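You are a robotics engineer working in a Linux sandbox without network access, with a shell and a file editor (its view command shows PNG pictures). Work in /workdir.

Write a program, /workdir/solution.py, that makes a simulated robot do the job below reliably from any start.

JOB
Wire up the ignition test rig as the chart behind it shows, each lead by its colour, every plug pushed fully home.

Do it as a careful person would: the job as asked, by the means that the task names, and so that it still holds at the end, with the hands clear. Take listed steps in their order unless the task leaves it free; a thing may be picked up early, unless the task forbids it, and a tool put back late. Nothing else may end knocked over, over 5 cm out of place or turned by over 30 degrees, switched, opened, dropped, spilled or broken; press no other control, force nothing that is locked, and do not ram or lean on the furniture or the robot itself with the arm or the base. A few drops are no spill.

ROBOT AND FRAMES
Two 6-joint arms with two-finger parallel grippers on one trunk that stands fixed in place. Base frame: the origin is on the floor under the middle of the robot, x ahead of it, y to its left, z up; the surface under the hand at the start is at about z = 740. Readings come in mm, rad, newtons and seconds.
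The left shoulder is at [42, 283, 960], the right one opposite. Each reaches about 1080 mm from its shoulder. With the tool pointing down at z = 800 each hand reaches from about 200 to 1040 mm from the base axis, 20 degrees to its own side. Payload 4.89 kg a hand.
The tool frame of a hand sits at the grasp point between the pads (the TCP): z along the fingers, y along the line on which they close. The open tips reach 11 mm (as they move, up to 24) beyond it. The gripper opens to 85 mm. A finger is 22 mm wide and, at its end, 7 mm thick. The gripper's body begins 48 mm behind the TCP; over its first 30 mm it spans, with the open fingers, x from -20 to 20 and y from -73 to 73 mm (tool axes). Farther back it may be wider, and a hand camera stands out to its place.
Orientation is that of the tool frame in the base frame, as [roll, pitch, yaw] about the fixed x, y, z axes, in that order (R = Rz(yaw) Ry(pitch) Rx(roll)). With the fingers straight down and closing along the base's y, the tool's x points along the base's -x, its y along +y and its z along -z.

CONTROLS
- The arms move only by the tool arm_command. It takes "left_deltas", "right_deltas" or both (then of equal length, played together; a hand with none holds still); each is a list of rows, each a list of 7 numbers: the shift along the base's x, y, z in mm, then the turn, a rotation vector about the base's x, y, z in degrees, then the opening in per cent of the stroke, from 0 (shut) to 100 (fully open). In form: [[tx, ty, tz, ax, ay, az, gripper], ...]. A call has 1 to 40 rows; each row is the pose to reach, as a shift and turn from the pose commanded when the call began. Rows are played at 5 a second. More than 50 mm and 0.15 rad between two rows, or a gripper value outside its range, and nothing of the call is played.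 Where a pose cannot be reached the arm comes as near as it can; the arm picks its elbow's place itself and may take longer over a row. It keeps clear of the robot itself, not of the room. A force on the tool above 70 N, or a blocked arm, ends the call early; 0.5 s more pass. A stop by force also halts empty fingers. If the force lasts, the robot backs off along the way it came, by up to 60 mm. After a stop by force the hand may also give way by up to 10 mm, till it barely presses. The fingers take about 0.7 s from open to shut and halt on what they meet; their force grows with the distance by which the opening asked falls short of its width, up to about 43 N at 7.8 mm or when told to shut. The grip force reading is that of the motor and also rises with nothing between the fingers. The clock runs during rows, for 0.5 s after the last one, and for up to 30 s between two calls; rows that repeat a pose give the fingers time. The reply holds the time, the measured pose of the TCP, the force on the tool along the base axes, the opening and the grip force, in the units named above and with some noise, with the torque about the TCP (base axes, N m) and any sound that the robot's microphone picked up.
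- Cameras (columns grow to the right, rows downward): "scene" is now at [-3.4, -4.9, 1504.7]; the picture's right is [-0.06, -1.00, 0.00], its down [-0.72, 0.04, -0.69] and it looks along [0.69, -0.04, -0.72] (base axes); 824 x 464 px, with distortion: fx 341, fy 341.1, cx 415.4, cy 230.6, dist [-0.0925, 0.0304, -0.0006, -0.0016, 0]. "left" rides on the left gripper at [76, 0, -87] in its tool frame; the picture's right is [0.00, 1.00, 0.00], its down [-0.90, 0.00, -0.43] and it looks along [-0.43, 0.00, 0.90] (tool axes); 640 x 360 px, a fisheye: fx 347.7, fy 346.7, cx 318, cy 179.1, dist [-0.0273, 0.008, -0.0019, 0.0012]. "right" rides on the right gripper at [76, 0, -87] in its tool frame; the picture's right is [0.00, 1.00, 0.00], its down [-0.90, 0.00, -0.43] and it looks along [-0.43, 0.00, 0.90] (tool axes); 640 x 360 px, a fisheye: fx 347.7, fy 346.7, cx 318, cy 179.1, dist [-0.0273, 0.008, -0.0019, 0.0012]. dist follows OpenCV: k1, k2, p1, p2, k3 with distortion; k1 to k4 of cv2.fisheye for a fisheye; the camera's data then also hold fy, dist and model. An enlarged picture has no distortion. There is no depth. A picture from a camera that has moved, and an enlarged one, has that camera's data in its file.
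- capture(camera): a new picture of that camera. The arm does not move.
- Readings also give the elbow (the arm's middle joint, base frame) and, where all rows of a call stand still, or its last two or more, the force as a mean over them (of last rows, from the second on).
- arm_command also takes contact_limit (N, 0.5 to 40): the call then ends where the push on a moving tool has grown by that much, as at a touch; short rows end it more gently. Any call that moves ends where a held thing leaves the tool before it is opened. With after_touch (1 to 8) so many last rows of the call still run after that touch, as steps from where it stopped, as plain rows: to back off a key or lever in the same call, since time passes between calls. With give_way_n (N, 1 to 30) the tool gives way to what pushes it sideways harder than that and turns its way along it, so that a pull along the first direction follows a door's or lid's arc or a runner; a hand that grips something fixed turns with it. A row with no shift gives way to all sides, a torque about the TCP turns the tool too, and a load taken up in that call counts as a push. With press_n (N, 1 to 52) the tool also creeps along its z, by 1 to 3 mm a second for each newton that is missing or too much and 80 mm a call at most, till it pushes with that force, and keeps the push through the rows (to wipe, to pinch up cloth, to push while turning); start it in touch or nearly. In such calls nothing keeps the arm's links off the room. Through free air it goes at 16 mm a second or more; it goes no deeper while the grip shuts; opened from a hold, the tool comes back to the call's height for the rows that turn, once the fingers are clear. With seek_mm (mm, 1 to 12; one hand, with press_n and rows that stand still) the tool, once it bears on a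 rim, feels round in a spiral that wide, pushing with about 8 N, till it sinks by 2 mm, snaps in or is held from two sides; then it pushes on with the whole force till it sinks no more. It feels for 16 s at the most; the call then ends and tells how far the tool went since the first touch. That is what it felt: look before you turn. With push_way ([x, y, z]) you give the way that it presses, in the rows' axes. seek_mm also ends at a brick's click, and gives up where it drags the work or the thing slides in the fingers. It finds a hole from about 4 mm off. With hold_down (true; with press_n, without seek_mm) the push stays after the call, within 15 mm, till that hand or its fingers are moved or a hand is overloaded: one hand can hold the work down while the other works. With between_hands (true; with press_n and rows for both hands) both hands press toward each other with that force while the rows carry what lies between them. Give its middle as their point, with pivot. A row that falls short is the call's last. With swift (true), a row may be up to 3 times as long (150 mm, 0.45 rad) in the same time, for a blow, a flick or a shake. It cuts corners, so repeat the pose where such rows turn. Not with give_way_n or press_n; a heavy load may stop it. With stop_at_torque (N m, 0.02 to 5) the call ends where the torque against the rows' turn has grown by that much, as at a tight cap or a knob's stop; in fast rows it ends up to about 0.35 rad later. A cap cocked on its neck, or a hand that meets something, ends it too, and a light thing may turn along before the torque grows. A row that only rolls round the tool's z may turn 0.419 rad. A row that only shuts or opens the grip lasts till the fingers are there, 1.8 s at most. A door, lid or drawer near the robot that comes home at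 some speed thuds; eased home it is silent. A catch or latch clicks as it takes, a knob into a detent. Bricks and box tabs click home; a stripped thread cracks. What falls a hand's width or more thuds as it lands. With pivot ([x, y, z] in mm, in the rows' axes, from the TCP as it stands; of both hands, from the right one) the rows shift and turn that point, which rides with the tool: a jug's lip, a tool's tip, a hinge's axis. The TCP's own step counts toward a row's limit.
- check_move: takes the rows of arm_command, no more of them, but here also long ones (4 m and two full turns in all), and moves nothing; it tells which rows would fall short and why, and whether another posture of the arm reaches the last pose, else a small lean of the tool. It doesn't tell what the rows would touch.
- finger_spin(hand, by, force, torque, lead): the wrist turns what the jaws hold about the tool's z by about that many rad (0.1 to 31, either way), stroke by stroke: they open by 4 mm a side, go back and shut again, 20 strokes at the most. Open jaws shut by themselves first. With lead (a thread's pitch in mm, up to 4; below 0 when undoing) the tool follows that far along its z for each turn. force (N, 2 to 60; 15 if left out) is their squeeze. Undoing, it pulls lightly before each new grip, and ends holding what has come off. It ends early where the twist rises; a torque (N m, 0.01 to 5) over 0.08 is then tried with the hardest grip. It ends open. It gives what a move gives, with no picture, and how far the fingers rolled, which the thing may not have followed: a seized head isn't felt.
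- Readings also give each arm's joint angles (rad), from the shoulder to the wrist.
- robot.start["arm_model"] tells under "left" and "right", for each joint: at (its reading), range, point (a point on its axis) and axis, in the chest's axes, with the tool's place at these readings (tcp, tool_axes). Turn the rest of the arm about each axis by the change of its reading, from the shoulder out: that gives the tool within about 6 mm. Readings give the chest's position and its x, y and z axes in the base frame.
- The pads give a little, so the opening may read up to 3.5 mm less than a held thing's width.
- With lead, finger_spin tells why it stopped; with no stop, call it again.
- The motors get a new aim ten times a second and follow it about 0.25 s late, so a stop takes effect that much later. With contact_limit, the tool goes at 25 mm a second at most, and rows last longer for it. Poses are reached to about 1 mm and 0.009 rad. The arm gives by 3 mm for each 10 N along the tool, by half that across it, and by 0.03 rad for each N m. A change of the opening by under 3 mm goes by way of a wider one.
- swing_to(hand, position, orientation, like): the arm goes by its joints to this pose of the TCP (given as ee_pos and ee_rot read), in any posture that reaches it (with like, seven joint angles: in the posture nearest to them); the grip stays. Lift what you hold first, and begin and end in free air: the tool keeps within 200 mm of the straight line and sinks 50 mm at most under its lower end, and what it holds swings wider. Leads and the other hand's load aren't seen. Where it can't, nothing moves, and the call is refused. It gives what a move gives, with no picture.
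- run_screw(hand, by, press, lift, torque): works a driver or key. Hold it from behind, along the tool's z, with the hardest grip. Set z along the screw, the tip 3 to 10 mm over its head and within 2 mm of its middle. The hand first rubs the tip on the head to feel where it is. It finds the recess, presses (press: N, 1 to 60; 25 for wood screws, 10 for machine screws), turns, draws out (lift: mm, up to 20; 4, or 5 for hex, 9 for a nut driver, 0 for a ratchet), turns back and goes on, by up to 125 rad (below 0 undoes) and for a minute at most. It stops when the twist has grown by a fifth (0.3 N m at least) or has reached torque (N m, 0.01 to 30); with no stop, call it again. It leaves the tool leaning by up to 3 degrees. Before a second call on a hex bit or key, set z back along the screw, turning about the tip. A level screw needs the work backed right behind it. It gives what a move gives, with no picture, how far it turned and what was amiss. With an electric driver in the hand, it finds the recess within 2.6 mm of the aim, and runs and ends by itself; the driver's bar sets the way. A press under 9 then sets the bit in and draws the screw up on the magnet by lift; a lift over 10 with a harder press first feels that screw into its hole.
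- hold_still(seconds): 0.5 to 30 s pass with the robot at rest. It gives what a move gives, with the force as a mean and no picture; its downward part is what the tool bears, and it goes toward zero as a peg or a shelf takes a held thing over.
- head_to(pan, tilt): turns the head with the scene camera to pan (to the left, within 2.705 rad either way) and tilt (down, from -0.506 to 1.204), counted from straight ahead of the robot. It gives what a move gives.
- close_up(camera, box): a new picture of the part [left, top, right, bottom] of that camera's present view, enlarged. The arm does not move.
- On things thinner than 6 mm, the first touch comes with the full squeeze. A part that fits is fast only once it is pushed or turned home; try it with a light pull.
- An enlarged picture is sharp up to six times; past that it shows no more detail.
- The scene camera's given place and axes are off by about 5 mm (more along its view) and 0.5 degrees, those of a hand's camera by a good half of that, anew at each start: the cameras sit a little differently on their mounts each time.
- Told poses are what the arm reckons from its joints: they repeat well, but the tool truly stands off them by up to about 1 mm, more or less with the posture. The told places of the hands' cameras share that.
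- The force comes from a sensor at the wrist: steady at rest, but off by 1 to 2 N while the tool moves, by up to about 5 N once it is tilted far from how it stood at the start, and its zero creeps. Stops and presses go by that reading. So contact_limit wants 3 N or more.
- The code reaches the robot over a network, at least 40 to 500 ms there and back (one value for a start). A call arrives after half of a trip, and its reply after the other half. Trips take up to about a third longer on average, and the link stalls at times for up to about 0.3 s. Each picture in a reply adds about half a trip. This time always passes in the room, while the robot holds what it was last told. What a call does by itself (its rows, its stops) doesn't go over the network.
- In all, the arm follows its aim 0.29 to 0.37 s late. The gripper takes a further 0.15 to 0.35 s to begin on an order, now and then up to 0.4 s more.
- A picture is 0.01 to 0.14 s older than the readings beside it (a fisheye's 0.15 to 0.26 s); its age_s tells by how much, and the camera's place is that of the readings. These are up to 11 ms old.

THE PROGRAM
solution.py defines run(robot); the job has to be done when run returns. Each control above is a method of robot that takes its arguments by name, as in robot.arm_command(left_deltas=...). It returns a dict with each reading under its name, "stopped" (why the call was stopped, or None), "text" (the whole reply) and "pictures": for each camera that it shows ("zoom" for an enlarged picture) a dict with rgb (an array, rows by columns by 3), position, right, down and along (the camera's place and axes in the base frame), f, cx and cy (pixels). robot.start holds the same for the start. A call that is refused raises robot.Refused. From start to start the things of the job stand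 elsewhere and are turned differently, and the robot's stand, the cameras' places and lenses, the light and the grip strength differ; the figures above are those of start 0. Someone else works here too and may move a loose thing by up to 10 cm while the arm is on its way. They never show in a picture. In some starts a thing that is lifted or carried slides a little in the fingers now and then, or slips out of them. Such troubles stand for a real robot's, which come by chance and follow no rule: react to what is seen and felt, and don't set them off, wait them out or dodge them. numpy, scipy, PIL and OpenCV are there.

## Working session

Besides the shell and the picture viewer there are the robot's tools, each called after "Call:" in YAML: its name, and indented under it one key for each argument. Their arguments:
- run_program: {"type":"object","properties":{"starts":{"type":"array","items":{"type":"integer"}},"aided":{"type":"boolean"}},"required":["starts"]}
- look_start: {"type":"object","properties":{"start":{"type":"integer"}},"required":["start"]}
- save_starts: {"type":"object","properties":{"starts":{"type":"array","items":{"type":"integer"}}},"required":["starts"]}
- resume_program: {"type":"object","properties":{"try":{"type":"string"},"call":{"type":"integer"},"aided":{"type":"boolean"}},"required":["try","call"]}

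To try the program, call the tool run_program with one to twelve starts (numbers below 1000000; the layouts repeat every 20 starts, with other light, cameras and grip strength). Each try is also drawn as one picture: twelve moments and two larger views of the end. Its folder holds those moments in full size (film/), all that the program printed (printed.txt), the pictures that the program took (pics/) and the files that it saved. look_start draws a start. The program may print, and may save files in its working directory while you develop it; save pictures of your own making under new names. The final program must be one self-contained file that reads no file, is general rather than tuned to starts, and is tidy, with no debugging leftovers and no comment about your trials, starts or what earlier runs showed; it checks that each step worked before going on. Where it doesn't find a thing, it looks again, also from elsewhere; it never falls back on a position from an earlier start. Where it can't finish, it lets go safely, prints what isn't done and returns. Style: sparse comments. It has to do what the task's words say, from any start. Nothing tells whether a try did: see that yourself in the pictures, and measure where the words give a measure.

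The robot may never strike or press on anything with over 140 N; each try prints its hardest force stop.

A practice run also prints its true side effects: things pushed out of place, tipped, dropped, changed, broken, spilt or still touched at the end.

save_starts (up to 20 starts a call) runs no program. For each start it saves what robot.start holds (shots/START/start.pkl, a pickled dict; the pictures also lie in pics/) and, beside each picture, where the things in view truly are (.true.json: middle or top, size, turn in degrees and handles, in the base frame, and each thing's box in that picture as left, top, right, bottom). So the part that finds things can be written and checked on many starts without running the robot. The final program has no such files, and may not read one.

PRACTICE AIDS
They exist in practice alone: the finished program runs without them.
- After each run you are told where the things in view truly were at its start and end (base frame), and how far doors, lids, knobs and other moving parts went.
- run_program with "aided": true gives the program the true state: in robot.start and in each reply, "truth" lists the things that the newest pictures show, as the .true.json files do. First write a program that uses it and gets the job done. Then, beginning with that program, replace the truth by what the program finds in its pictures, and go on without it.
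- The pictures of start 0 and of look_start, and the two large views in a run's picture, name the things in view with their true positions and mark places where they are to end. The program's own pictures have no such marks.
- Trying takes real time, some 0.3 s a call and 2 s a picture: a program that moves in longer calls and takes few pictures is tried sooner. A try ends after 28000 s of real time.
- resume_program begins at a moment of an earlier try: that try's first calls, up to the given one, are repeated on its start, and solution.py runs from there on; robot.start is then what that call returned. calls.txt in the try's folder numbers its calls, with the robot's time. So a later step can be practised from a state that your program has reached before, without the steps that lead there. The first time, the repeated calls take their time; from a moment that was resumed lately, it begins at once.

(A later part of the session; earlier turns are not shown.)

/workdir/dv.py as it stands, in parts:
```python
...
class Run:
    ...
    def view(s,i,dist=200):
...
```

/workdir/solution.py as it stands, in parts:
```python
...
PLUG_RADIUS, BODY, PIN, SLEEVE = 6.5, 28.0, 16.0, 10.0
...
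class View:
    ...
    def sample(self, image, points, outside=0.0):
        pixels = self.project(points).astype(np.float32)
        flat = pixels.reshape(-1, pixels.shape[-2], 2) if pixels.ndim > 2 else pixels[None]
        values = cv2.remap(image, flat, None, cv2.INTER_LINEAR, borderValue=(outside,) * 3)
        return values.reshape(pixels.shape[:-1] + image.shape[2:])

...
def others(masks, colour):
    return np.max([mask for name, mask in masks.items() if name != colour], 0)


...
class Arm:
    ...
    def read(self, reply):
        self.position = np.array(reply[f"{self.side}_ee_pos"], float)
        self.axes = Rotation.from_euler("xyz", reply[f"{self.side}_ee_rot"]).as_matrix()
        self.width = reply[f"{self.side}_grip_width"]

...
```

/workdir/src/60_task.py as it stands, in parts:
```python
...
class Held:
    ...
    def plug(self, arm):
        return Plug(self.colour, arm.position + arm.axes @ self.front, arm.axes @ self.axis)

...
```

Call:
run_program:
  starts: [100,101,102,103,104,105,106,107,108,109,110,111]

```text
start 100: the program ran to its end; ended at 601 s after 300 calls; force stops 0; side effects: none; picture: runs/013_start100/film.png
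truly, at the start (base frame, mm): red lead middle [639.0, 76.0, 744.0]; red plug middle [729.0, 153.0, 746.0], turned -65.0 degrees; red plug middle [756.0, 103.0, 746.0], turned -63.0 degrees; blue lead middle [628.0, 307.0, 743.0]; blue plug middle [746.0, 274.0, 746.0], turned -125.0 degrees; blue plug middle [714.0, 228.0, 746.0], turned -125.0 degrees; green lead middle [596.0, 46.0, 743.0]; green plug middle [714.0, 28.0, 747.0], turned -112.0 degrees; green plug middle [692.0, -24.0, 746.0], turned -112.0 degrees; yellow lead middle [637.0, -291.0, 743.0]; yellow plug middle [732.0, -220.0, 746.0], turned -67.0 degrees; yellow plug middle [754.0, -271.0, 746.0], turned -67.0 degrees; white lead middle [637.0, -109.0, 743.0]; white plug middle [754.0, -90.0, 746.0], turned -94.0 degrees; white plug middle [750.0, -145.0, 746.0], turned -94.0 degrees; black grommet middle [625.0, 393.0, 760.0], turned 90.0 degrees
truly, at the end (base frame, mm): red lead middle [690.0, 134.0, 766.0]; red plug middle [799.0, 225.0, 785.0], turned -90.0 degrees; red plug middle [799.0, 45.0, 785.0], turned -90.0 degrees; blue lead middle [687.0, 124.0, 762.0]; blue plug middle [799.0, 185.0, 785.0], turned -90.0 degrees; blue plug middle [799.0, 85.0, 785.0], turned -90.0 degrees; green lead middle [717.0, 55.0, 762.0]; green plug middle [799.0, 145.0, 785.0], turned -90.0 degrees; green plug middle [799.0, -35.0, 785.0], turned -90.0 degrees; yellow lead middle [697.0, -109.0, 767.0]; yellow plug middle [799.0, 5.0, 785.0], turned -90.0 degrees; yellow plug middle [799.0, -225.0, 785.0], turned -90.0 degrees; white lead middle [686.0, -109.0, 762.0]; white plug middle [799.0, -75.0, 785.0], turned -90.0 degrees; white plug middle [799.0, -145.0, 785.0], turned -90.0 degrees;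 black grommet middle [625.0, 393.0, 760.0], turned 90.0 degrees
All ten plugs are home.

start 101: the program ran to its end; ended at 476 s after 260 calls; force stops 0; side effects: none; picture: runs/013_start101/film.png
truly, at the start (base frame, mm): red lead middle [543.0, 205.0, 744.0]; red plug middle [671.0, 230.0, 746.0], turned -88.0 degrees; red plug middle [647.0, 173.0, 746.0], turned -89.0 degrees; blue lead middle [594.0, 397.0, 743.0]; blue plug middle [711.0, 418.0, 746.0], turned -93.0 degrees; blue plug middle [708.0, 363.0, 746.0], turned -93.0 degrees; green lead middle [536.0, 121.0, 745.0]; green plug middle [659.0, 138.0, 746.0], turned -93.0 degrees; green plug middle [643.0, 78.0, 746.0], turned -97.0 degrees; yellow lead middle [590.0, -141.0, 743.0]; yellow plug middle [709.0, -154.0, 746.0], turned -110.0 degrees; yellow plug middle [690.0, -207.0, 746.0], turned -110.0 degrees; white lead middle [574.0, 31.0, 743.0]; white plug middle [692.0, 14.0, 746.0], turned -111.0 degrees; white plug middle [671.0, -39.0, 746.0], turned -114.0 degrees; black grommet middle [575.0, 493.0, 760.0], turned 90.0 degrees
truly, at the end (base frame, mm): red lead middle [640.0, 232.0, 766.0]; red plug middle [749.0, 325.0, 785.0], turned -90.0 degrees; red plug middle [749.0, 145.0, 785.0], turned -90.0 degrees; blue lead middle [636.0, 233.0, 761.0]; blue plug middle [749.0, 285.0, 785.0], turned -90.0 degrees; blue plug middle [749.0, 185.0, 785.0], turned -90.0 degrees; green lead middle [641.0, 155.0, 763.0]; green plug middle [749.0, 245.0, 785.0], turned -90.0 degrees; green plug middle [749.0, 65.0, 785.0], turned -90.0 degrees; yellow lead middle [647.0, -10.0, 766.0]; yellow plug middle [749.0, 105.0, 785.0], turned -90.0 degrees; yellow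 plug middle [749.0, -125.0, 785.0], turned -90.0 degrees; white lead middle [636.0, -9.0, 761.0]; white plug middle [749.0, 25.0, 785.0], turned -90.0 degrees; white plug middle [749.0, -45.0, 785.0], turned -90.0 degrees; black grommet middle [575.0, 493.0, 760.0], turned 90.0 degrees
All ten plugs are home.

start 102: the program ran to its end; ended at 482 s after 248 calls; force stops 0; side effects: none; picture: runs/013_start102/film.png
truly, at the start (base frame, mm): red lead middle [625.0, 163.0, 743.0]; red plug middle [744.0, 178.0, 746.0], turned -96.0 degrees; red plug middle [737.0, 123.0, 746.0], turned -96.0 degrees; blue lead middle [566.0, 276.0, 743.0]; blue plug middle [685.0, 287.0, 746.0], turned -99.0 degrees; blue plug middle [677.0, 232.0, 746.0], turned -99.0 degrees; green lead middle [648.0, 32.0, 743.0]; green plug middle [762.0, 51.0, 746.0], turned -88.0 degrees; green plug middle [764.0, -5.0, 746.0], turned -88.0 degrees; yellow lead middle [563.0, -164.0, 743.0]; yellow plug middle [681.0, -175.0, 746.0], turned -109.0 degrees; yellow plug middle [663.0, -228.0, 746.0], turned -109.0 degrees; white lead middle [574.0, -39.0, 743.0]; white plug middle [691.0, -22.0, 746.0], turned -95.0 degrees; white plug middle [687.0, -77.0, 746.0], turned -95.0 degrees; coil bracket middle [635.0, -370.0, 755.0], turned -86.0 degrees
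truly, at the end (base frame, mm): red lead middle [690.0, 183.0, 765.0]; red plug middle [799.0, 275.0, 785.0], turned -90.0 degrees; red plug middle [799.0, 95.0, 785.0], turned -90.0 degrees; blue lead middle [686.0, 184.0, 762.0]; blue plug middle [799.0, 235.0, 785.0], turned -90.0 degrees; blue plug middle [799.0, 135.0, 785.0], turned -90.0 degrees; green lead middle [692.0, 111.0, 762.0]; green plug middle [799.0, 195.0, 785.0], turned -90.0 degrees; green plug middle [799.0, 15.0, 785.0], turned -90.0 degrees; yellow lead middle [697.0, -61.0, 767.0]; yellow plug middle [799.0, 55.0, 785.0], turned -90.0 degrees; yellow plug middle [799.0, -175.0, 785.0], turned -90.0 degrees; white lead middle [686.0, -57.0, 761.0]; white plug middle [799.0, -25.0, 785.0], turned -90.0 degrees; white plug middle [799.0, -95.0, 785.0], turned -90.0 degrees; black grommet middle [625.0, 443.0, 760.0], turned 90.0 degrees
All ten plugs are home.

start 103: the program ran to its end; ended at 547 s after 290 calls; force stops 0; side effects: none; picture: runs/013_start103/film.png
truly, at the start (base frame, mm): red lead middle [674.0, 207.0, 744.0]; red plug middle [796.0, 263.0, 746.0], turned -78.0 degrees; red plug middle [774.0, 203.0, 746.0], turned -73.0 degrees; blue lead middle [680.0, 402.0, 743.0]; blue plug middle [794.0, 365.0, 746.0], turned -123.0 degrees; blue plug middle [763.0, 318.0, 746.0], turned -123.0 degrees; green lead middle [679.0, 110.0, 744.0]; green plug middle [799.0, 117.0, 746.0], turned -99.0 degrees; green plug middle [787.0, 63.0, 746.0], turned -102.0 degrees; yellow lead middle [601.0, -113.0, 743.0]; yellow plug middle [719.0, -85.0, 746.0], turned -85.0 degrees; yellow plug middle [715.0, -139.0, 746.0], turned -94.0 degrees; white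 lead middle [671.0, -7.0, 743.0]; white plug middle [777.0, 21.0, 746.0], turned -88.0 degrees; white plug middle [796.0, -29.0, 746.0], turned -92.0 degrees; black grommet middle [675.0, 493.0, 760.0], turned 90.0 degrees
truly, at the end (base frame, mm): red lead middle [740.0, 240.0, 766.0]; red plug middle [849.0, 325.0, 785.0], turned -90.0 degrees; red plug middle [849.0, 145.0, 785.0], turned -90.0 degrees; blue lead middle [737.0, 230.0, 761.0]; blue plug middle [849.0, 285.0, 785.0], turned -90.0 degrees; blue plug middle [849.0, 185.0, 785.0], turned -90.0 degrees; green lead middle [741.0, 155.0, 763.0]; green plug middle [849.0, 245.0, 785.0], turned -90.0 degrees; green plug middle [849.0, 65.0, 785.0], turned -90.0 degrees; yellow lead middle [747.0, -11.0, 768.0]; yellow plug middle [849.0, 105.0, 785.0], turned -90.0 degrees; yellow plug middle [849.0, -125.0, 785.0], turned -90.0 degrees; white lead middle [736.0, -9.0, 762.0]; white plug middle [849.0, 25.0, 785.0], turned -90.0 degrees; white plug middle [849.0, -45.0, 785.0], turned -90.0 degrees; black grommet middle [675.0, 493.0, 760.0], turned 90.0 degrees
All ten plugs are home.

start 104: the program ran to its end; ended at 480 s after 252 calls; force stops 0; side effects: none; picture: runs/013_start104/film.png
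truly, at the start (base frame, mm): red lead middle [566.0, 94.0, 743.0]; red plug middle [662.0, 164.0, 746.0], turned -68.0 degrees; red plug middle [683.0, 112.0, 746.0], turned -68.0 degrees; blue lead middle [600.0, 247.0, 743.0]; blue plug middle [718.0, 263.0, 746.0], turned -96.0 degrees; blue plug middle [712.0, 208.0, 746.0], turned -96.0 degrees; green lead middle [565.0, -19.0, 743.0]; green plug middle [670.0, 36.0, 746.0], turned -76.0 degrees; green plug middle [684.0, -19.0, 746.0], turned -76.0 degrees; yellow lead middle [489.0, -207.0, 743.0]; yellow plug middle [607.0, -192.0, 746.0], turned -96.0 degrees; yellow plug middle [601.0, -248.0, 746.0], turned -96.0 degrees; white lead middle [581.0, -144.0, 743.0]; white plug middle [696.0, -129.0, 746.0], turned -89.0 degrees; white plug middle [697.0, -184.0, 746.0], turned -89.0 degrees; round magnet middle [650.0, -388.0, 754.0], turned 90.0 degrees
truly, at the end (base frame, mm): red lead middle [640.0, 134.0, 765.0]; red plug middle [749.0, 225.0, 785.0], turned -90.0 degrees; red plug middle [749.0, 45.0, 785.0], turned -90.0 degrees; blue lead middle [636.0, 134.0, 761.0]; blue plug middle [749.0, 185.0, 785.0], turned -90.0 degrees; blue plug middle [749.0, 85.0, 785.0], turned -90.0 degrees; green lead middle [641.0, 54.0, 763.0]; green plug middle [749.0, 145.0, 785.0], turned -90.0 degrees; green plug middle [749.0, -35.0, 785.0], turned -90.0 degrees; yellow lead middle [647.0, -111.0, 767.0]; yellow plug middle [749.0, 5.0, 785.0], turned -90.0 degrees; yellow plug middle [749.0, -225.0, 785.0], turned -90.0 degrees; white lead middle [637.0, -98.0, 762.0]; white plug middle [749.0, -75.0, 785.0], turned -90.0 degrees; white plug middle [749.0, -145.0, 785.0], turned -90.0 degrees; black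 grommet middle [575.0, 393.0, 760.0], turned 90.0 degrees
All ten plugs are home.

start 105: the program ran to its end; ended at 452 s after 252 calls; force stops 0; side effects: none; picture: runs/013_start105/film.png
truly, at the start (base frame, mm): red lead middle [628.0, 134.0, 743.0]; red plug middle [741.0, 172.0, 746.0], turned -85.0 degrees; red plug middle [746.0, 116.0, 746.0], turned -85.0 degrees; blue lead middle [636.0, 280.0, 743.0]; blue plug middle [751.0, 312.0, 746.0], turned -88.0 degrees; blue plug middle [753.0, 257.0, 746.0], turned -88.0 degrees; green lead middle [603.0, -46.0, 744.0]; green plug middle [715.0, 17.0, 746.0], turned -74.0 degrees; green plug middle [711.0, -42.0, 746.0], turned -69.0 degrees; yellow lead middle [639.0, -279.0, 743.0]; yellow plug middle [737.0, -211.0, 746.0], turned -69.0 degrees; yellow plug middle [757.0, -263.0, 746.0], turned -69.0 degrees; white lead middle [623.0, -138.0, 744.0]; white plug middle [733.0, -110.0, 746.0], turned -90.0 degrees; white plug middle [745.0, -163.0, 746.0], turned -92.0 degrees; black grommet middle [625.0, 393.0, 760.0], turned 90.0 degrees
truly, at the end (base frame, mm): red lead middle [691.0, 133.0, 764.0]; red plug middle [799.0, 225.0, 785.0], turned -90.0 degrees; red plug middle [799.0, 45.0, 785.0], turned -90.0 degrees; blue lead middle [687.0, 133.0, 760.0]; blue plug middle [799.0, 185.0, 785.0], turned -90.0 degrees; blue plug middle [799.0, 85.0, 785.0], turned -90.0 degrees; green lead middle [695.0, 39.0, 763.0]; green plug middle [799.0, 145.0, 785.0], turned -90.0 degrees; green plug middle [799.0, -35.0, 785.0], turned -90.0 degrees; yellow lead middle [697.0, -111.0, 767.0]; yellow plug middle [799.0, 5.0, 785.0], turned -90.0 degrees; yellow plug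 middle [799.0, -225.0, 785.0], turned -90.0 degrees; white lead middle [690.0, -91.0, 762.0]; white plug middle [799.0, -75.0, 785.0], turned -90.0 degrees; white plug middle [799.0, -145.0, 785.0], turned -90.0 degrees; black grommet middle [625.0, 393.0, 760.0], turned 90.0 degrees
All ten plugs are home.

start 106: the program ran to its end; ended at 465 s after 249 calls; force stops 0; side effects: none; picture: runs/013_start106/film.png
truly, at the start (base frame, mm): red lead middle [496.0, 56.0, 743.0]; red plug middle [604.0, 106.0, 746.0], turned -79.0 degrees; red plug middle [614.0, 51.0, 746.0], turned -79.0 degrees; blue lead middle [473.0, 233.0, 743.0]; blue plug middle [592.0, 230.0, 746.0], turned -105.0 degrees; blue plug middle [577.0, 176.0, 746.0], turned -105.0 degrees; green lead middle [510.0, -83.0, 743.0]; green plug middle [625.0, -52.0, 746.0], turned -88.0 degrees; green plug middle [627.0, -108.0, 746.0], turned -88.0 degrees; yellow lead middle [475.0, -257.0, 743.0]; yellow plug middle [593.0, -270.0, 746.0], turned -110.0 degrees; yellow plug middle [574.0, -322.0, 746.0], turned -110.0 degrees; white lead middle [549.0, -251.0, 748.0]; white plug middle [634.0, -168.0, 746.0], turned -59.0 degrees; white plug middle [663.0, -216.0, 746.0], turned -59.0 degrees; round magnet middle [600.0, -438.0, 754.0], turned 90.0 degrees
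truly, at the end (base frame, mm): red lead middle [590.0, 84.0, 765.0]; red plug middle [699.0, 175.0, 785.0], turned -90.0 degrees; red plug middle [699.0, -5.0, 785.0], turned -90.0 degrees; blue lead middle [586.0, 85.0, 761.0]; blue plug middle [699.0, 135.0, 785.0], turned -90.0 degrees; blue plug middle [699.0, 35.0, 785.0], turned -90.0 degrees; green lead middle [591.0, 6.0, 762.0]; green plug middle [699.0, 95.0, 785.0], turned -90.0 degrees; green plug middle [699.0, -85.0, 785.0], turned -90.0 degrees; yellow lead middle [596.0, -161.0, 770.0]; yellow plug middle [699.0, -45.0, 785.0], turned -90.0 degrees; yellow plug middle [699.0, -275.0, 785.0], turned -90.0 degrees; white lead middle [586.0, -158.0, 765.0]; white plug middle [699.0, -125.0, 785.0], turned -90.0 degrees; white plug middle [699.0, -195.0, 785.0], turned -90.0 degrees; white terminal block middle [525.0, 430.0, 760.0], turned 0.0 degrees
All ten plugs are home.

start 107: the program ran to its end; ended at 580 s after 297 calls; force stops 0; side effects: none; picture: runs/013_start107/film.png
truly, at the start (base frame, mm): red lead middle [550.0, 105.0, 744.0]; red plug middle [643.0, 167.0, 746.0], turned -71.0 degrees; red plug middle [678.0, 115.0, 747.0], turned -73.0 degrees; blue lead middle [595.0, 279.0, 743.0]; blue plug middle [711.0, 306.0, 746.0], turned -91.0 degrees; blue plug middle [710.0, 250.0, 746.0], turned -91.0 degrees; green lead middle [551.0, 82.0, 744.0]; green plug middle [671.0, 51.0, 746.0], turned -118.0 degrees; green plug middle [635.0, 6.0, 746.0], turned -115.0 degrees; yellow lead middle [576.0, -195.0, 743.0]; yellow plug middle [695.0, -182.0, 746.0], turned -97.0 degrees; yellow plug middle [688.0, -237.0, 746.0], turned -97.0 degrees;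 white lead middle [551.0, -39.0, 743.0]; white plug middle [670.0, -52.0, 746.0], turned -110.0 degrees; white plug middle [650.0, -105.0, 746.0], turned -110.0 degrees; black grommet middle [575.0, 443.0, 760.0], turned 90.0 degrees
truly, at the end (base frame, mm): red lead middle [641.0, 190.0, 765.0]; red plug middle [749.0, 275.0, 785.0], turned -90.0 degrees; red plug middle [749.0, 95.0, 785.0], turned -90.0 degrees; blue lead middle [637.0, 184.0, 761.0]; blue plug middle [749.0, 235.0, 785.0], turned -90.0 degrees; blue plug middle [749.0, 135.0, 785.0], turned -90.0 degrees; green lead middle [641.0, 105.0, 765.0]; green plug middle [749.0, 195.0, 785.0], turned -89.0 degrees; green plug middle [749.0, 15.0, 785.0], turned -90.0 degrees; yellow lead middle [650.0, -67.0, 765.0]; yellow plug middle [749.0, 55.0, 785.0], turned -90.0 degrees; yellow plug middle [749.0, -175.0, 785.0], turned -91.0 degrees; white lead middle [637.0, -57.0, 760.0]; white plug middle [749.0, -25.0, 785.0], turned -90.0 degrees; white plug middle [749.0, -95.0, 785.0], turned -90.0 degrees; black grommet middle [575.0, 443.0, 760.0], turned 90.0 degrees
All ten plugs are home.

start 108: the program ran to its end; ended at 583 s after 280 calls; force stops 0; side effects: none; picture: runs/013_start108/film.png
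truly, at the start (base frame, mm): red lead middle [528.0, 106.0, 743.0]; red plug middle [641.0, 143.0, 746.0], turned -85.0 degrees; red plug middle [646.0, 87.0, 746.0], turned -85.0 degrees; blue lead middle [499.0, 265.0, 743.0]; blue plug middle [618.0, 254.0, 746.0], turned -109.0 degrees; blue plug middle [600.0, 201.0, 746.0], turned -109.0 degrees; green lead middle [565.0, -26.0, 744.0]; green plug middle [685.0, -5.0, 746.0], turned -93.0 degrees; green plug middle [673.0, -51.0, 746.0], turned -89.0 degrees; yellow lead middle [538.0, -234.0, 743.0]; yellow plug middle [652.0, -199.0, 746.0], turned -86.0 degrees; yellow plug middle [655.0, -254.0, 746.0], turned -86.0 degrees; white lead middle [595.0, -114.0, 744.0]; white plug middle [711.0, -101.0, 746.0], turned -100.0 degrees; white plug middle [707.0, -156.0, 746.0], turned -95.0 degrees; black grommet middle [575.0, 393.0, 760.0], turned 90.0 degrees
truly, at the end (base frame, mm): red lead middle [640.0, 133.0, 765.0]; red plug middle [749.0, 225.0, 785.0], turned -90.0 degrees; red plug middle [749.0, 45.0, 785.0], turned -90.0 degrees; blue lead middle [636.0, 134.0, 761.0]; blue plug middle [749.0, 185.0, 785.0], turned -90.0 degrees; blue plug middle [749.0, 85.0, 785.0], turned -90.0 degrees; green lead middle [642.0, 49.0, 762.0]; green plug middle [749.0, 145.0, 785.0], turned -90.0 degrees; green plug middle [749.0, -35.0, 785.0], turned -90.0 degrees; yellow lead middle [647.0, -109.0, 767.0]; yellow plug middle [749.0, 5.0, 785.0], turned -90.0 degrees; yellow plug middle [749.0, -225.0, 785.0], turned -90.0 degrees; white lead middle [644.0, -86.0, 763.0]; white plug middle [749.0, -75.0, 785.0], turned -90.0 degrees; white plug middle [749.0, -145.0, 785.0], turned -90.0 degrees;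 black grommet middle [575.0, 393.0, 760.0], turned 90.0 degrees
All ten plugs are home.

start 109: the program ran to its end; ended at 475 s after 252 calls; force stops 0; side effects: none; picture: runs/013_start109/film.png
truly, at the start (base frame, mm): red lead middle [509.0, 97.0, 743.0]; red plug middle [591.0, 184.0, 746.0], turned -56.0 degrees; red plug middle [621.0, 137.0, 746.0], turned -57.0 degrees; blue lead middle [537.0, 289.0, 743.0]; blue plug middle [642.0, 345.0, 746.0], turned -76.0 degrees; blue plug middle [656.0, 291.0, 746.0], turned -76.0 degrees; green lead middle [504.0, 5.0, 744.0]; green plug middle [591.0, 75.0, 747.0], turned -70.0 degrees; green plug middle [632.0, 21.0, 746.0], turned -72.0 degrees; yellow lead middle [449.0, -215.0, 743.0]; yellow plug middle [543.0, -143.0, 746.0], turned -66.0 degrees; yellow plug middle [566.0, -194.0, 746.0], turned -66.0 degrees; white lead middle [524.0, -114.0, 744.0]; white plug middle [640.0, -79.0, 746.0], turned -94.0 degrees; white plug middle [636.0, -135.0, 746.0], turned -94.0 degrees; black grommet middle [525.0, 443.0, 760.0], turned 90.0 degrees
truly, at the end (base frame, mm): red lead middle [590.0, 183.0, 765.0]; red plug middle [699.0, 275.0, 785.0], turned -90.0 degrees; red plug middle [699.0, 95.0, 785.0], turned -90.0 degrees; blue lead middle [587.0, 182.0, 761.0]; blue plug middle [699.0, 235.0, 785.0], turned -90.0 degrees; blue plug middle [699.0, 135.0, 785.0], turned -90.0 degrees; green lead middle [591.0, 104.0, 764.0]; green plug middle [699.0, 195.0, 785.0], turned -90.0 degrees; green plug middle [699.0, 15.0, 785.0], turned -90.0 degrees; yellow lead middle [597.0, -61.0, 768.0]; yellow plug middle [699.0, 55.0, 785.0], turned -90.0 degrees; yellow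 plug middle [699.0, -175.0, 785.0], turned -90.0 degrees; white lead middle [587.0, -71.0, 763.0]; white plug middle [699.0, -25.0, 785.0], turned -90.0 degrees; white plug middle [699.0, -95.0, 785.0], turned -90.0 degrees; black grommet middle [525.0, 443.0, 760.0], turned 90.0 degrees
All ten plugs are home.

start 110: the program ran to its end; ended at 467 s after 250 calls; force stops 0; side effects: none; picture: runs/013_start110/film.png
truly, at the start (base frame, mm): red lead middle [610.0, 141.0, 743.0]; red plug middle [726.0, 165.0, 746.0], turned -92.0 degrees; red plug middle [724.0, 109.0, 746.0], turned -92.0 degrees; blue lead middle [534.0, 249.0, 743.0]; blue plug middle [645.0, 293.0, 746.0], turned -82.0 degrees; blue plug middle [652.0, 237.0, 746.0], turned -82.0 degrees; green lead middle [638.0, 19.0, 743.0]; green plug middle [752.0, 55.0, 746.0], turned -86.0 degrees; green plug middle [756.0, 0.0, 746.0], turned -86.0 degrees; yellow lead middle [616.0, -185.0, 744.0]; yellow plug middle [734.0, -176.0, 747.0], turned -100.0 degrees; yellow plug middle [727.0, -229.0, 746.0], turned -98.0 degrees; white lead middle [629.0, -139.0, 743.0]; white plug middle [723.0, -73.0, 746.0], turned -68.0 degrees; white plug middle [752.0, -123.0, 746.0], turned -72.0 degrees; black grommet middle [625.0, 443.0, 760.0], turned 90.0 degrees
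truly, at the end (base frame, mm): red lead middle [690.0, 183.0, 765.0]; red plug middle [799.0, 275.0, 785.0], turned -90.0 degrees; red plug middle [799.0, 95.0, 785.0], turned -90.0 degrees; blue lead middle [686.0, 184.0, 762.0]; blue plug middle [799.0, 235.0, 785.0], turned -90.0 degrees; blue plug middle [799.0, 135.0, 785.0], turned -90.0 degrees; green lead middle [692.0, 106.0, 762.0]; green plug middle [799.0, 195.0, 785.0], turned -90.0 degrees; green plug middle [799.0, 15.0, 785.0], turned -90.0 degrees; yellow lead middle [697.0, -60.0, 767.0]; yellow plug middle [799.0, 55.0, 785.0], turned -90.0 degrees; yellow plug middle [799.0, -175.0, 785.0], turned -90.0 degrees; white lead middle [686.0, -56.0, 761.0]; white plug middle [799.0, -25.0, 785.0], turned -90.0 degrees; white plug middle [799.0, -95.0, 785.0], turned -90.0 degrees; black grommet middle [625.0, 443.0, 760.0], turned 90.0 degrees
All ten plugs are home.

start 111: the program ran to its end; ended at 439 s after 248 calls; force stops 0; side effects: none; picture: runs/013_start111/film.png
truly, at the start (base frame, mm): red lead middle [630.0, 133.0, 743.0]; red plug middle [748.0, 118.0, 746.0], turned -111.0 degrees; red plug middle [728.0, 66.0, 746.0], turned -111.0 degrees; blue lead middle [622.0, 200.0, 744.0]; blue plug middle [732.0, 249.0, 746.0], turned -80.0 degrees; blue plug middle [740.0, 193.0, 746.0], turned -80.0 degrees; green lead middle [622.0, -11.0, 743.0]; green plug middle [735.0, 24.0, 746.0], turned -86.0 degrees; green plug middle [739.0, -32.0, 746.0], turned -86.0 degrees; yellow lead middle [565.0, -265.0, 743.0]; yellow plug middle [677.0, -268.0, 746.0], turned -107.0 degrees; yellow plug middle [674.0, -331.0, 746.0], turned -114.0 degrees; white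 lead middle [639.0, -174.0, 743.0]; white plug middle [747.0, -127.0, 746.0], turned -79.0 degrees; white plug middle [758.0, -182.0, 746.0], turned -83.0 degrees; round magnet middle [700.0, -438.0, 754.0], turned 90.0 degrees
truly, at the end (base frame, mm): red lead middle [690.0, 87.0, 765.0]; red plug middle [799.0, 175.0, 785.0], turned -90.0 degrees; red plug middle [799.0, -5.0, 785.0], turned -90.0 degrees; blue lead middle [686.0, 84.0, 762.0]; blue plug middle [799.0, 135.0, 785.0], turned -90.0 degrees; blue plug middle [799.0, 35.0, 785.0], turned -90.0 degrees; green lead middle [692.0, 4.0, 761.0]; green plug middle [799.0, 95.0, 785.0], turned -90.0 degrees; green plug middle [799.0, -85.0, 785.0], turned -90.0 degrees; yellow lead middle [697.0, -160.0, 768.0]; yellow plug middle [799.0, -45.0, 785.0], turned -90.0 degrees; yellow plug middle [799.0, -275.0, 785.0], turned -90.0 degrees; white lead middle [686.0, -162.0, 762.0]; white plug middle [799.0, -125.0, 785.0], turned -90.0 degrees; white plug middle [799.0, -195.0, 785.0], turned -90.0 degrees; white terminal block middle [625.0, 430.0, 760.0], turned 0.0 degrees
All ten plugs are home.
```

```bash
cd /workdir; ls -la --time-style=full-iso src solution.py final.py | cut -c24-; grep -n -A6 "^def shows_plug" solution.py | cat -A | cut -c1-140; echo; grep -n -A20 "def insert" solution.py; md5sum solution.py; diff src_v5a/30_plugs.py src/30_plugs.py
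```

```text
t 59925 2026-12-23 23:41:30.934607940 +0000 final.py
t 59925 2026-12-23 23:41:31.397749232 +0000 solution.py



t  4096 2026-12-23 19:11:14.671791924 +0000 .
t  4096 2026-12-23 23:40:35.556136849 +0000 ..
t  3341 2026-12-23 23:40:51.430321375 +0000 10_head.py
t  4789 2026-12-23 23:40:51.430876175 +0000 20_rig.py
t  1818 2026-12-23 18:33:40.283360124 +0000 25_chart.py
t  7726 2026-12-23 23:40:51.431311935 +0000 30_plugs.py
t  2973 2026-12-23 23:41:30.887016056 +0000 35_cable.py
t  5719 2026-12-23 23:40:51.434209707 +0000 40_grasp.py
t  7806 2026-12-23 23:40:51.434637008 +0000 50_arm.py
t 30010 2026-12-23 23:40:51.435051948 +0000 60_task.py
390:def shows_plug(view, plug):$
391-    """Whether the plug shows in its socket, or the fingers hide that place."""$
392-    body = grid(plug.front, np.cross(UP, plug.axis), plug.axis, np.arange(-4.0, 5), np.arange(-BODY, -PIN - 1))$
393-    return view.sample(view.masks[plug.colour] + view.blind, body).mean() > 0.3$
394-$
395-$
396-def stand_out(view, plug):$

1065:    def insert(self, arm, held, socket):
1066-        """Carries the held plug to its socket and pushes it home; False if it is not in."""
1067-        rig = arm.rig
1068-        ready, close = (held.pose(rig.sockets[socket] - (PIN + gap) * rig.inward, rig.yaw) for gap in (STANDOFF, 4))
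1069-        top = ready[0][2] + CARRY_HEIGHT - SOCKET_HEIGHT
1070-        way = [(np.r_[arm.aim[:2], max(top, arm.aim[2])], arm.yaw, arm.lean),
1071-               (np.r_[ready[0][:2], top], *ready[1:]), ready]
1072-        if arm.follow(way, step=10, rest=1, contact_limit=7)["stopped"] or arm.width < PLUG_RADIUS:
1073-            return False
1074-        arm.move(*close, step=5, rest=2, contact_limit=8)
1075-        if self.push(arm, held, socket):
1076-            return True
1077-        if arm.width > PLUG_RADIUS:
1078-            arm.seek(rig.inward)
1079-            if self.push(arm, held, socket):
1080-                return True
1081-        arm.move(arm.aim + (ready[0] - arm.aim) @ rig.inward * rig.inward, step=5)
1082-        return False
1083-
1084-    def connect(self, arm, grasp, socket):
1085-        if arm is not self.arm:
f4aa251fdd5138d140b27e89bf583ffb  solution.py
0a1,2
> # Seeing the leads
> 
59c61
<              ((21, 24, 27, 30), (-4, -1.5, 1.5, 4), -0.5)]
---
>              ((21, 23, 25, 27), (-7.5, -4.5, -1.5, 1.5, 4.5, 7.5), -0.95)]
```

View /workdir/runs/013_start100/film.png

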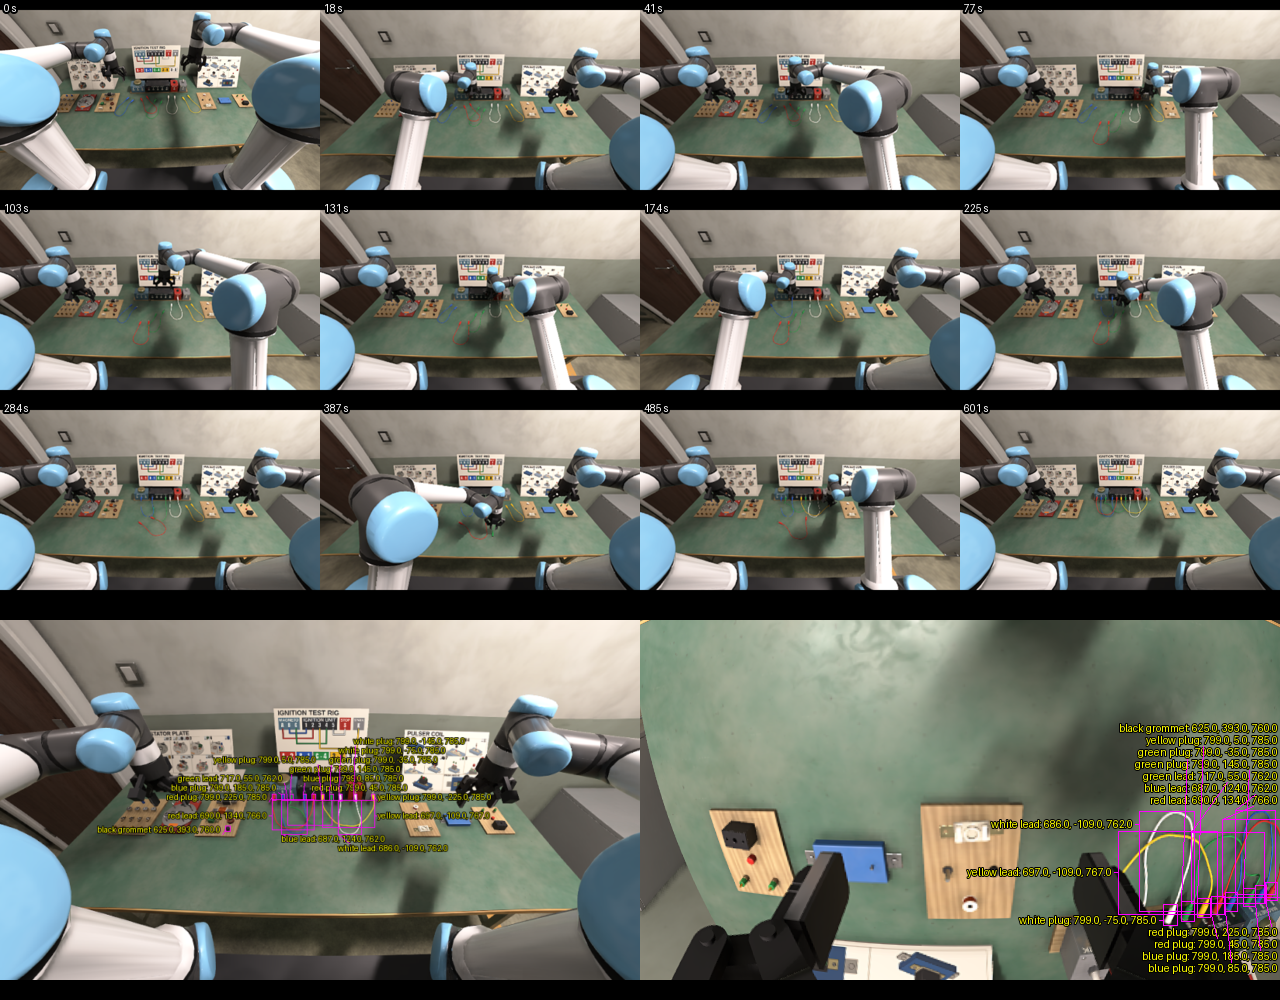

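```bash
cd /workdir && cp solution.py sol_v6.py && grep -l "^def shows_plug" src/* && python3 - <<'EOF' && bash build.sh && cp final.py solution.py; diff sol_v6.py solution.py; awk 'length>120{print FILENAME": "FNR": "$0}' solution.py; md5sum solution.py
def edit(p,*pairs):
    s=open(p).read()
    for a,b in pairs:
        assert s.count(a)==1,(p,s.count(a),a)
        s=s.replace(a,b)
    open(p,'w').write(s)
edit('src/35_cable.py',
 ('''    return view.sample(view.masks[plug.colour] + view.blind, body).mean() > 0.3
''','''    covered = view.sample(others(view.masks, plug.colour), body).mean()
    return view.sample(view.masks[plug.colour] + view.blind, body).mean() > 0.3 * (1 - covered)
'''))
edit('src/60_task.py',
 ('''        """Carries the held plug to its socket and pushes it home; False if it is not in."""
''','''        """Carries the held plug to its socket and pushes it home; False if it cannot be in."""
'''),
 ('''* rig.inward, step=5)
        return False
''','''* rig.inward, step=5, rest=2)
        return arm.width < PLUG_RADIUS  # It may have stayed in the socket; the next look tells.
'''))
EOF
```

```text
src/35_cable.py
393c393,394
<     return view.sample(view.masks[plug.colour] + view.blind, body).mean() > 0.3
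---
>     covered = view.sample(others(view.masks, plug.colour), body).mean()
>     return view.sample(view.masks[plug.colour] + view.blind, body).mean() > 0.3 * (1 - covered)
1066c1067
<         """Carries the held plug to its socket and pushes it home; False if it is not in."""
---
>         """Carries the held plug to its socket and pushes it home; False if it cannot be in."""
1081,1082c1082,1083
<         arm.move(arm.aim + (ready[0] - arm.aim) @ rig.inward * rig.inward, step=5)
<         return False
---
>         arm.move(arm.aim + (ready[0] - arm.aim) @ rig.inward * rig.inward, step=5, rest=2)
>         return arm.width < PLUG_RADIUS  # It may have stayed in the socket; the next look tells.
6ad7ff0dcb64f668bb366492bcfbeb64  solution.py
```

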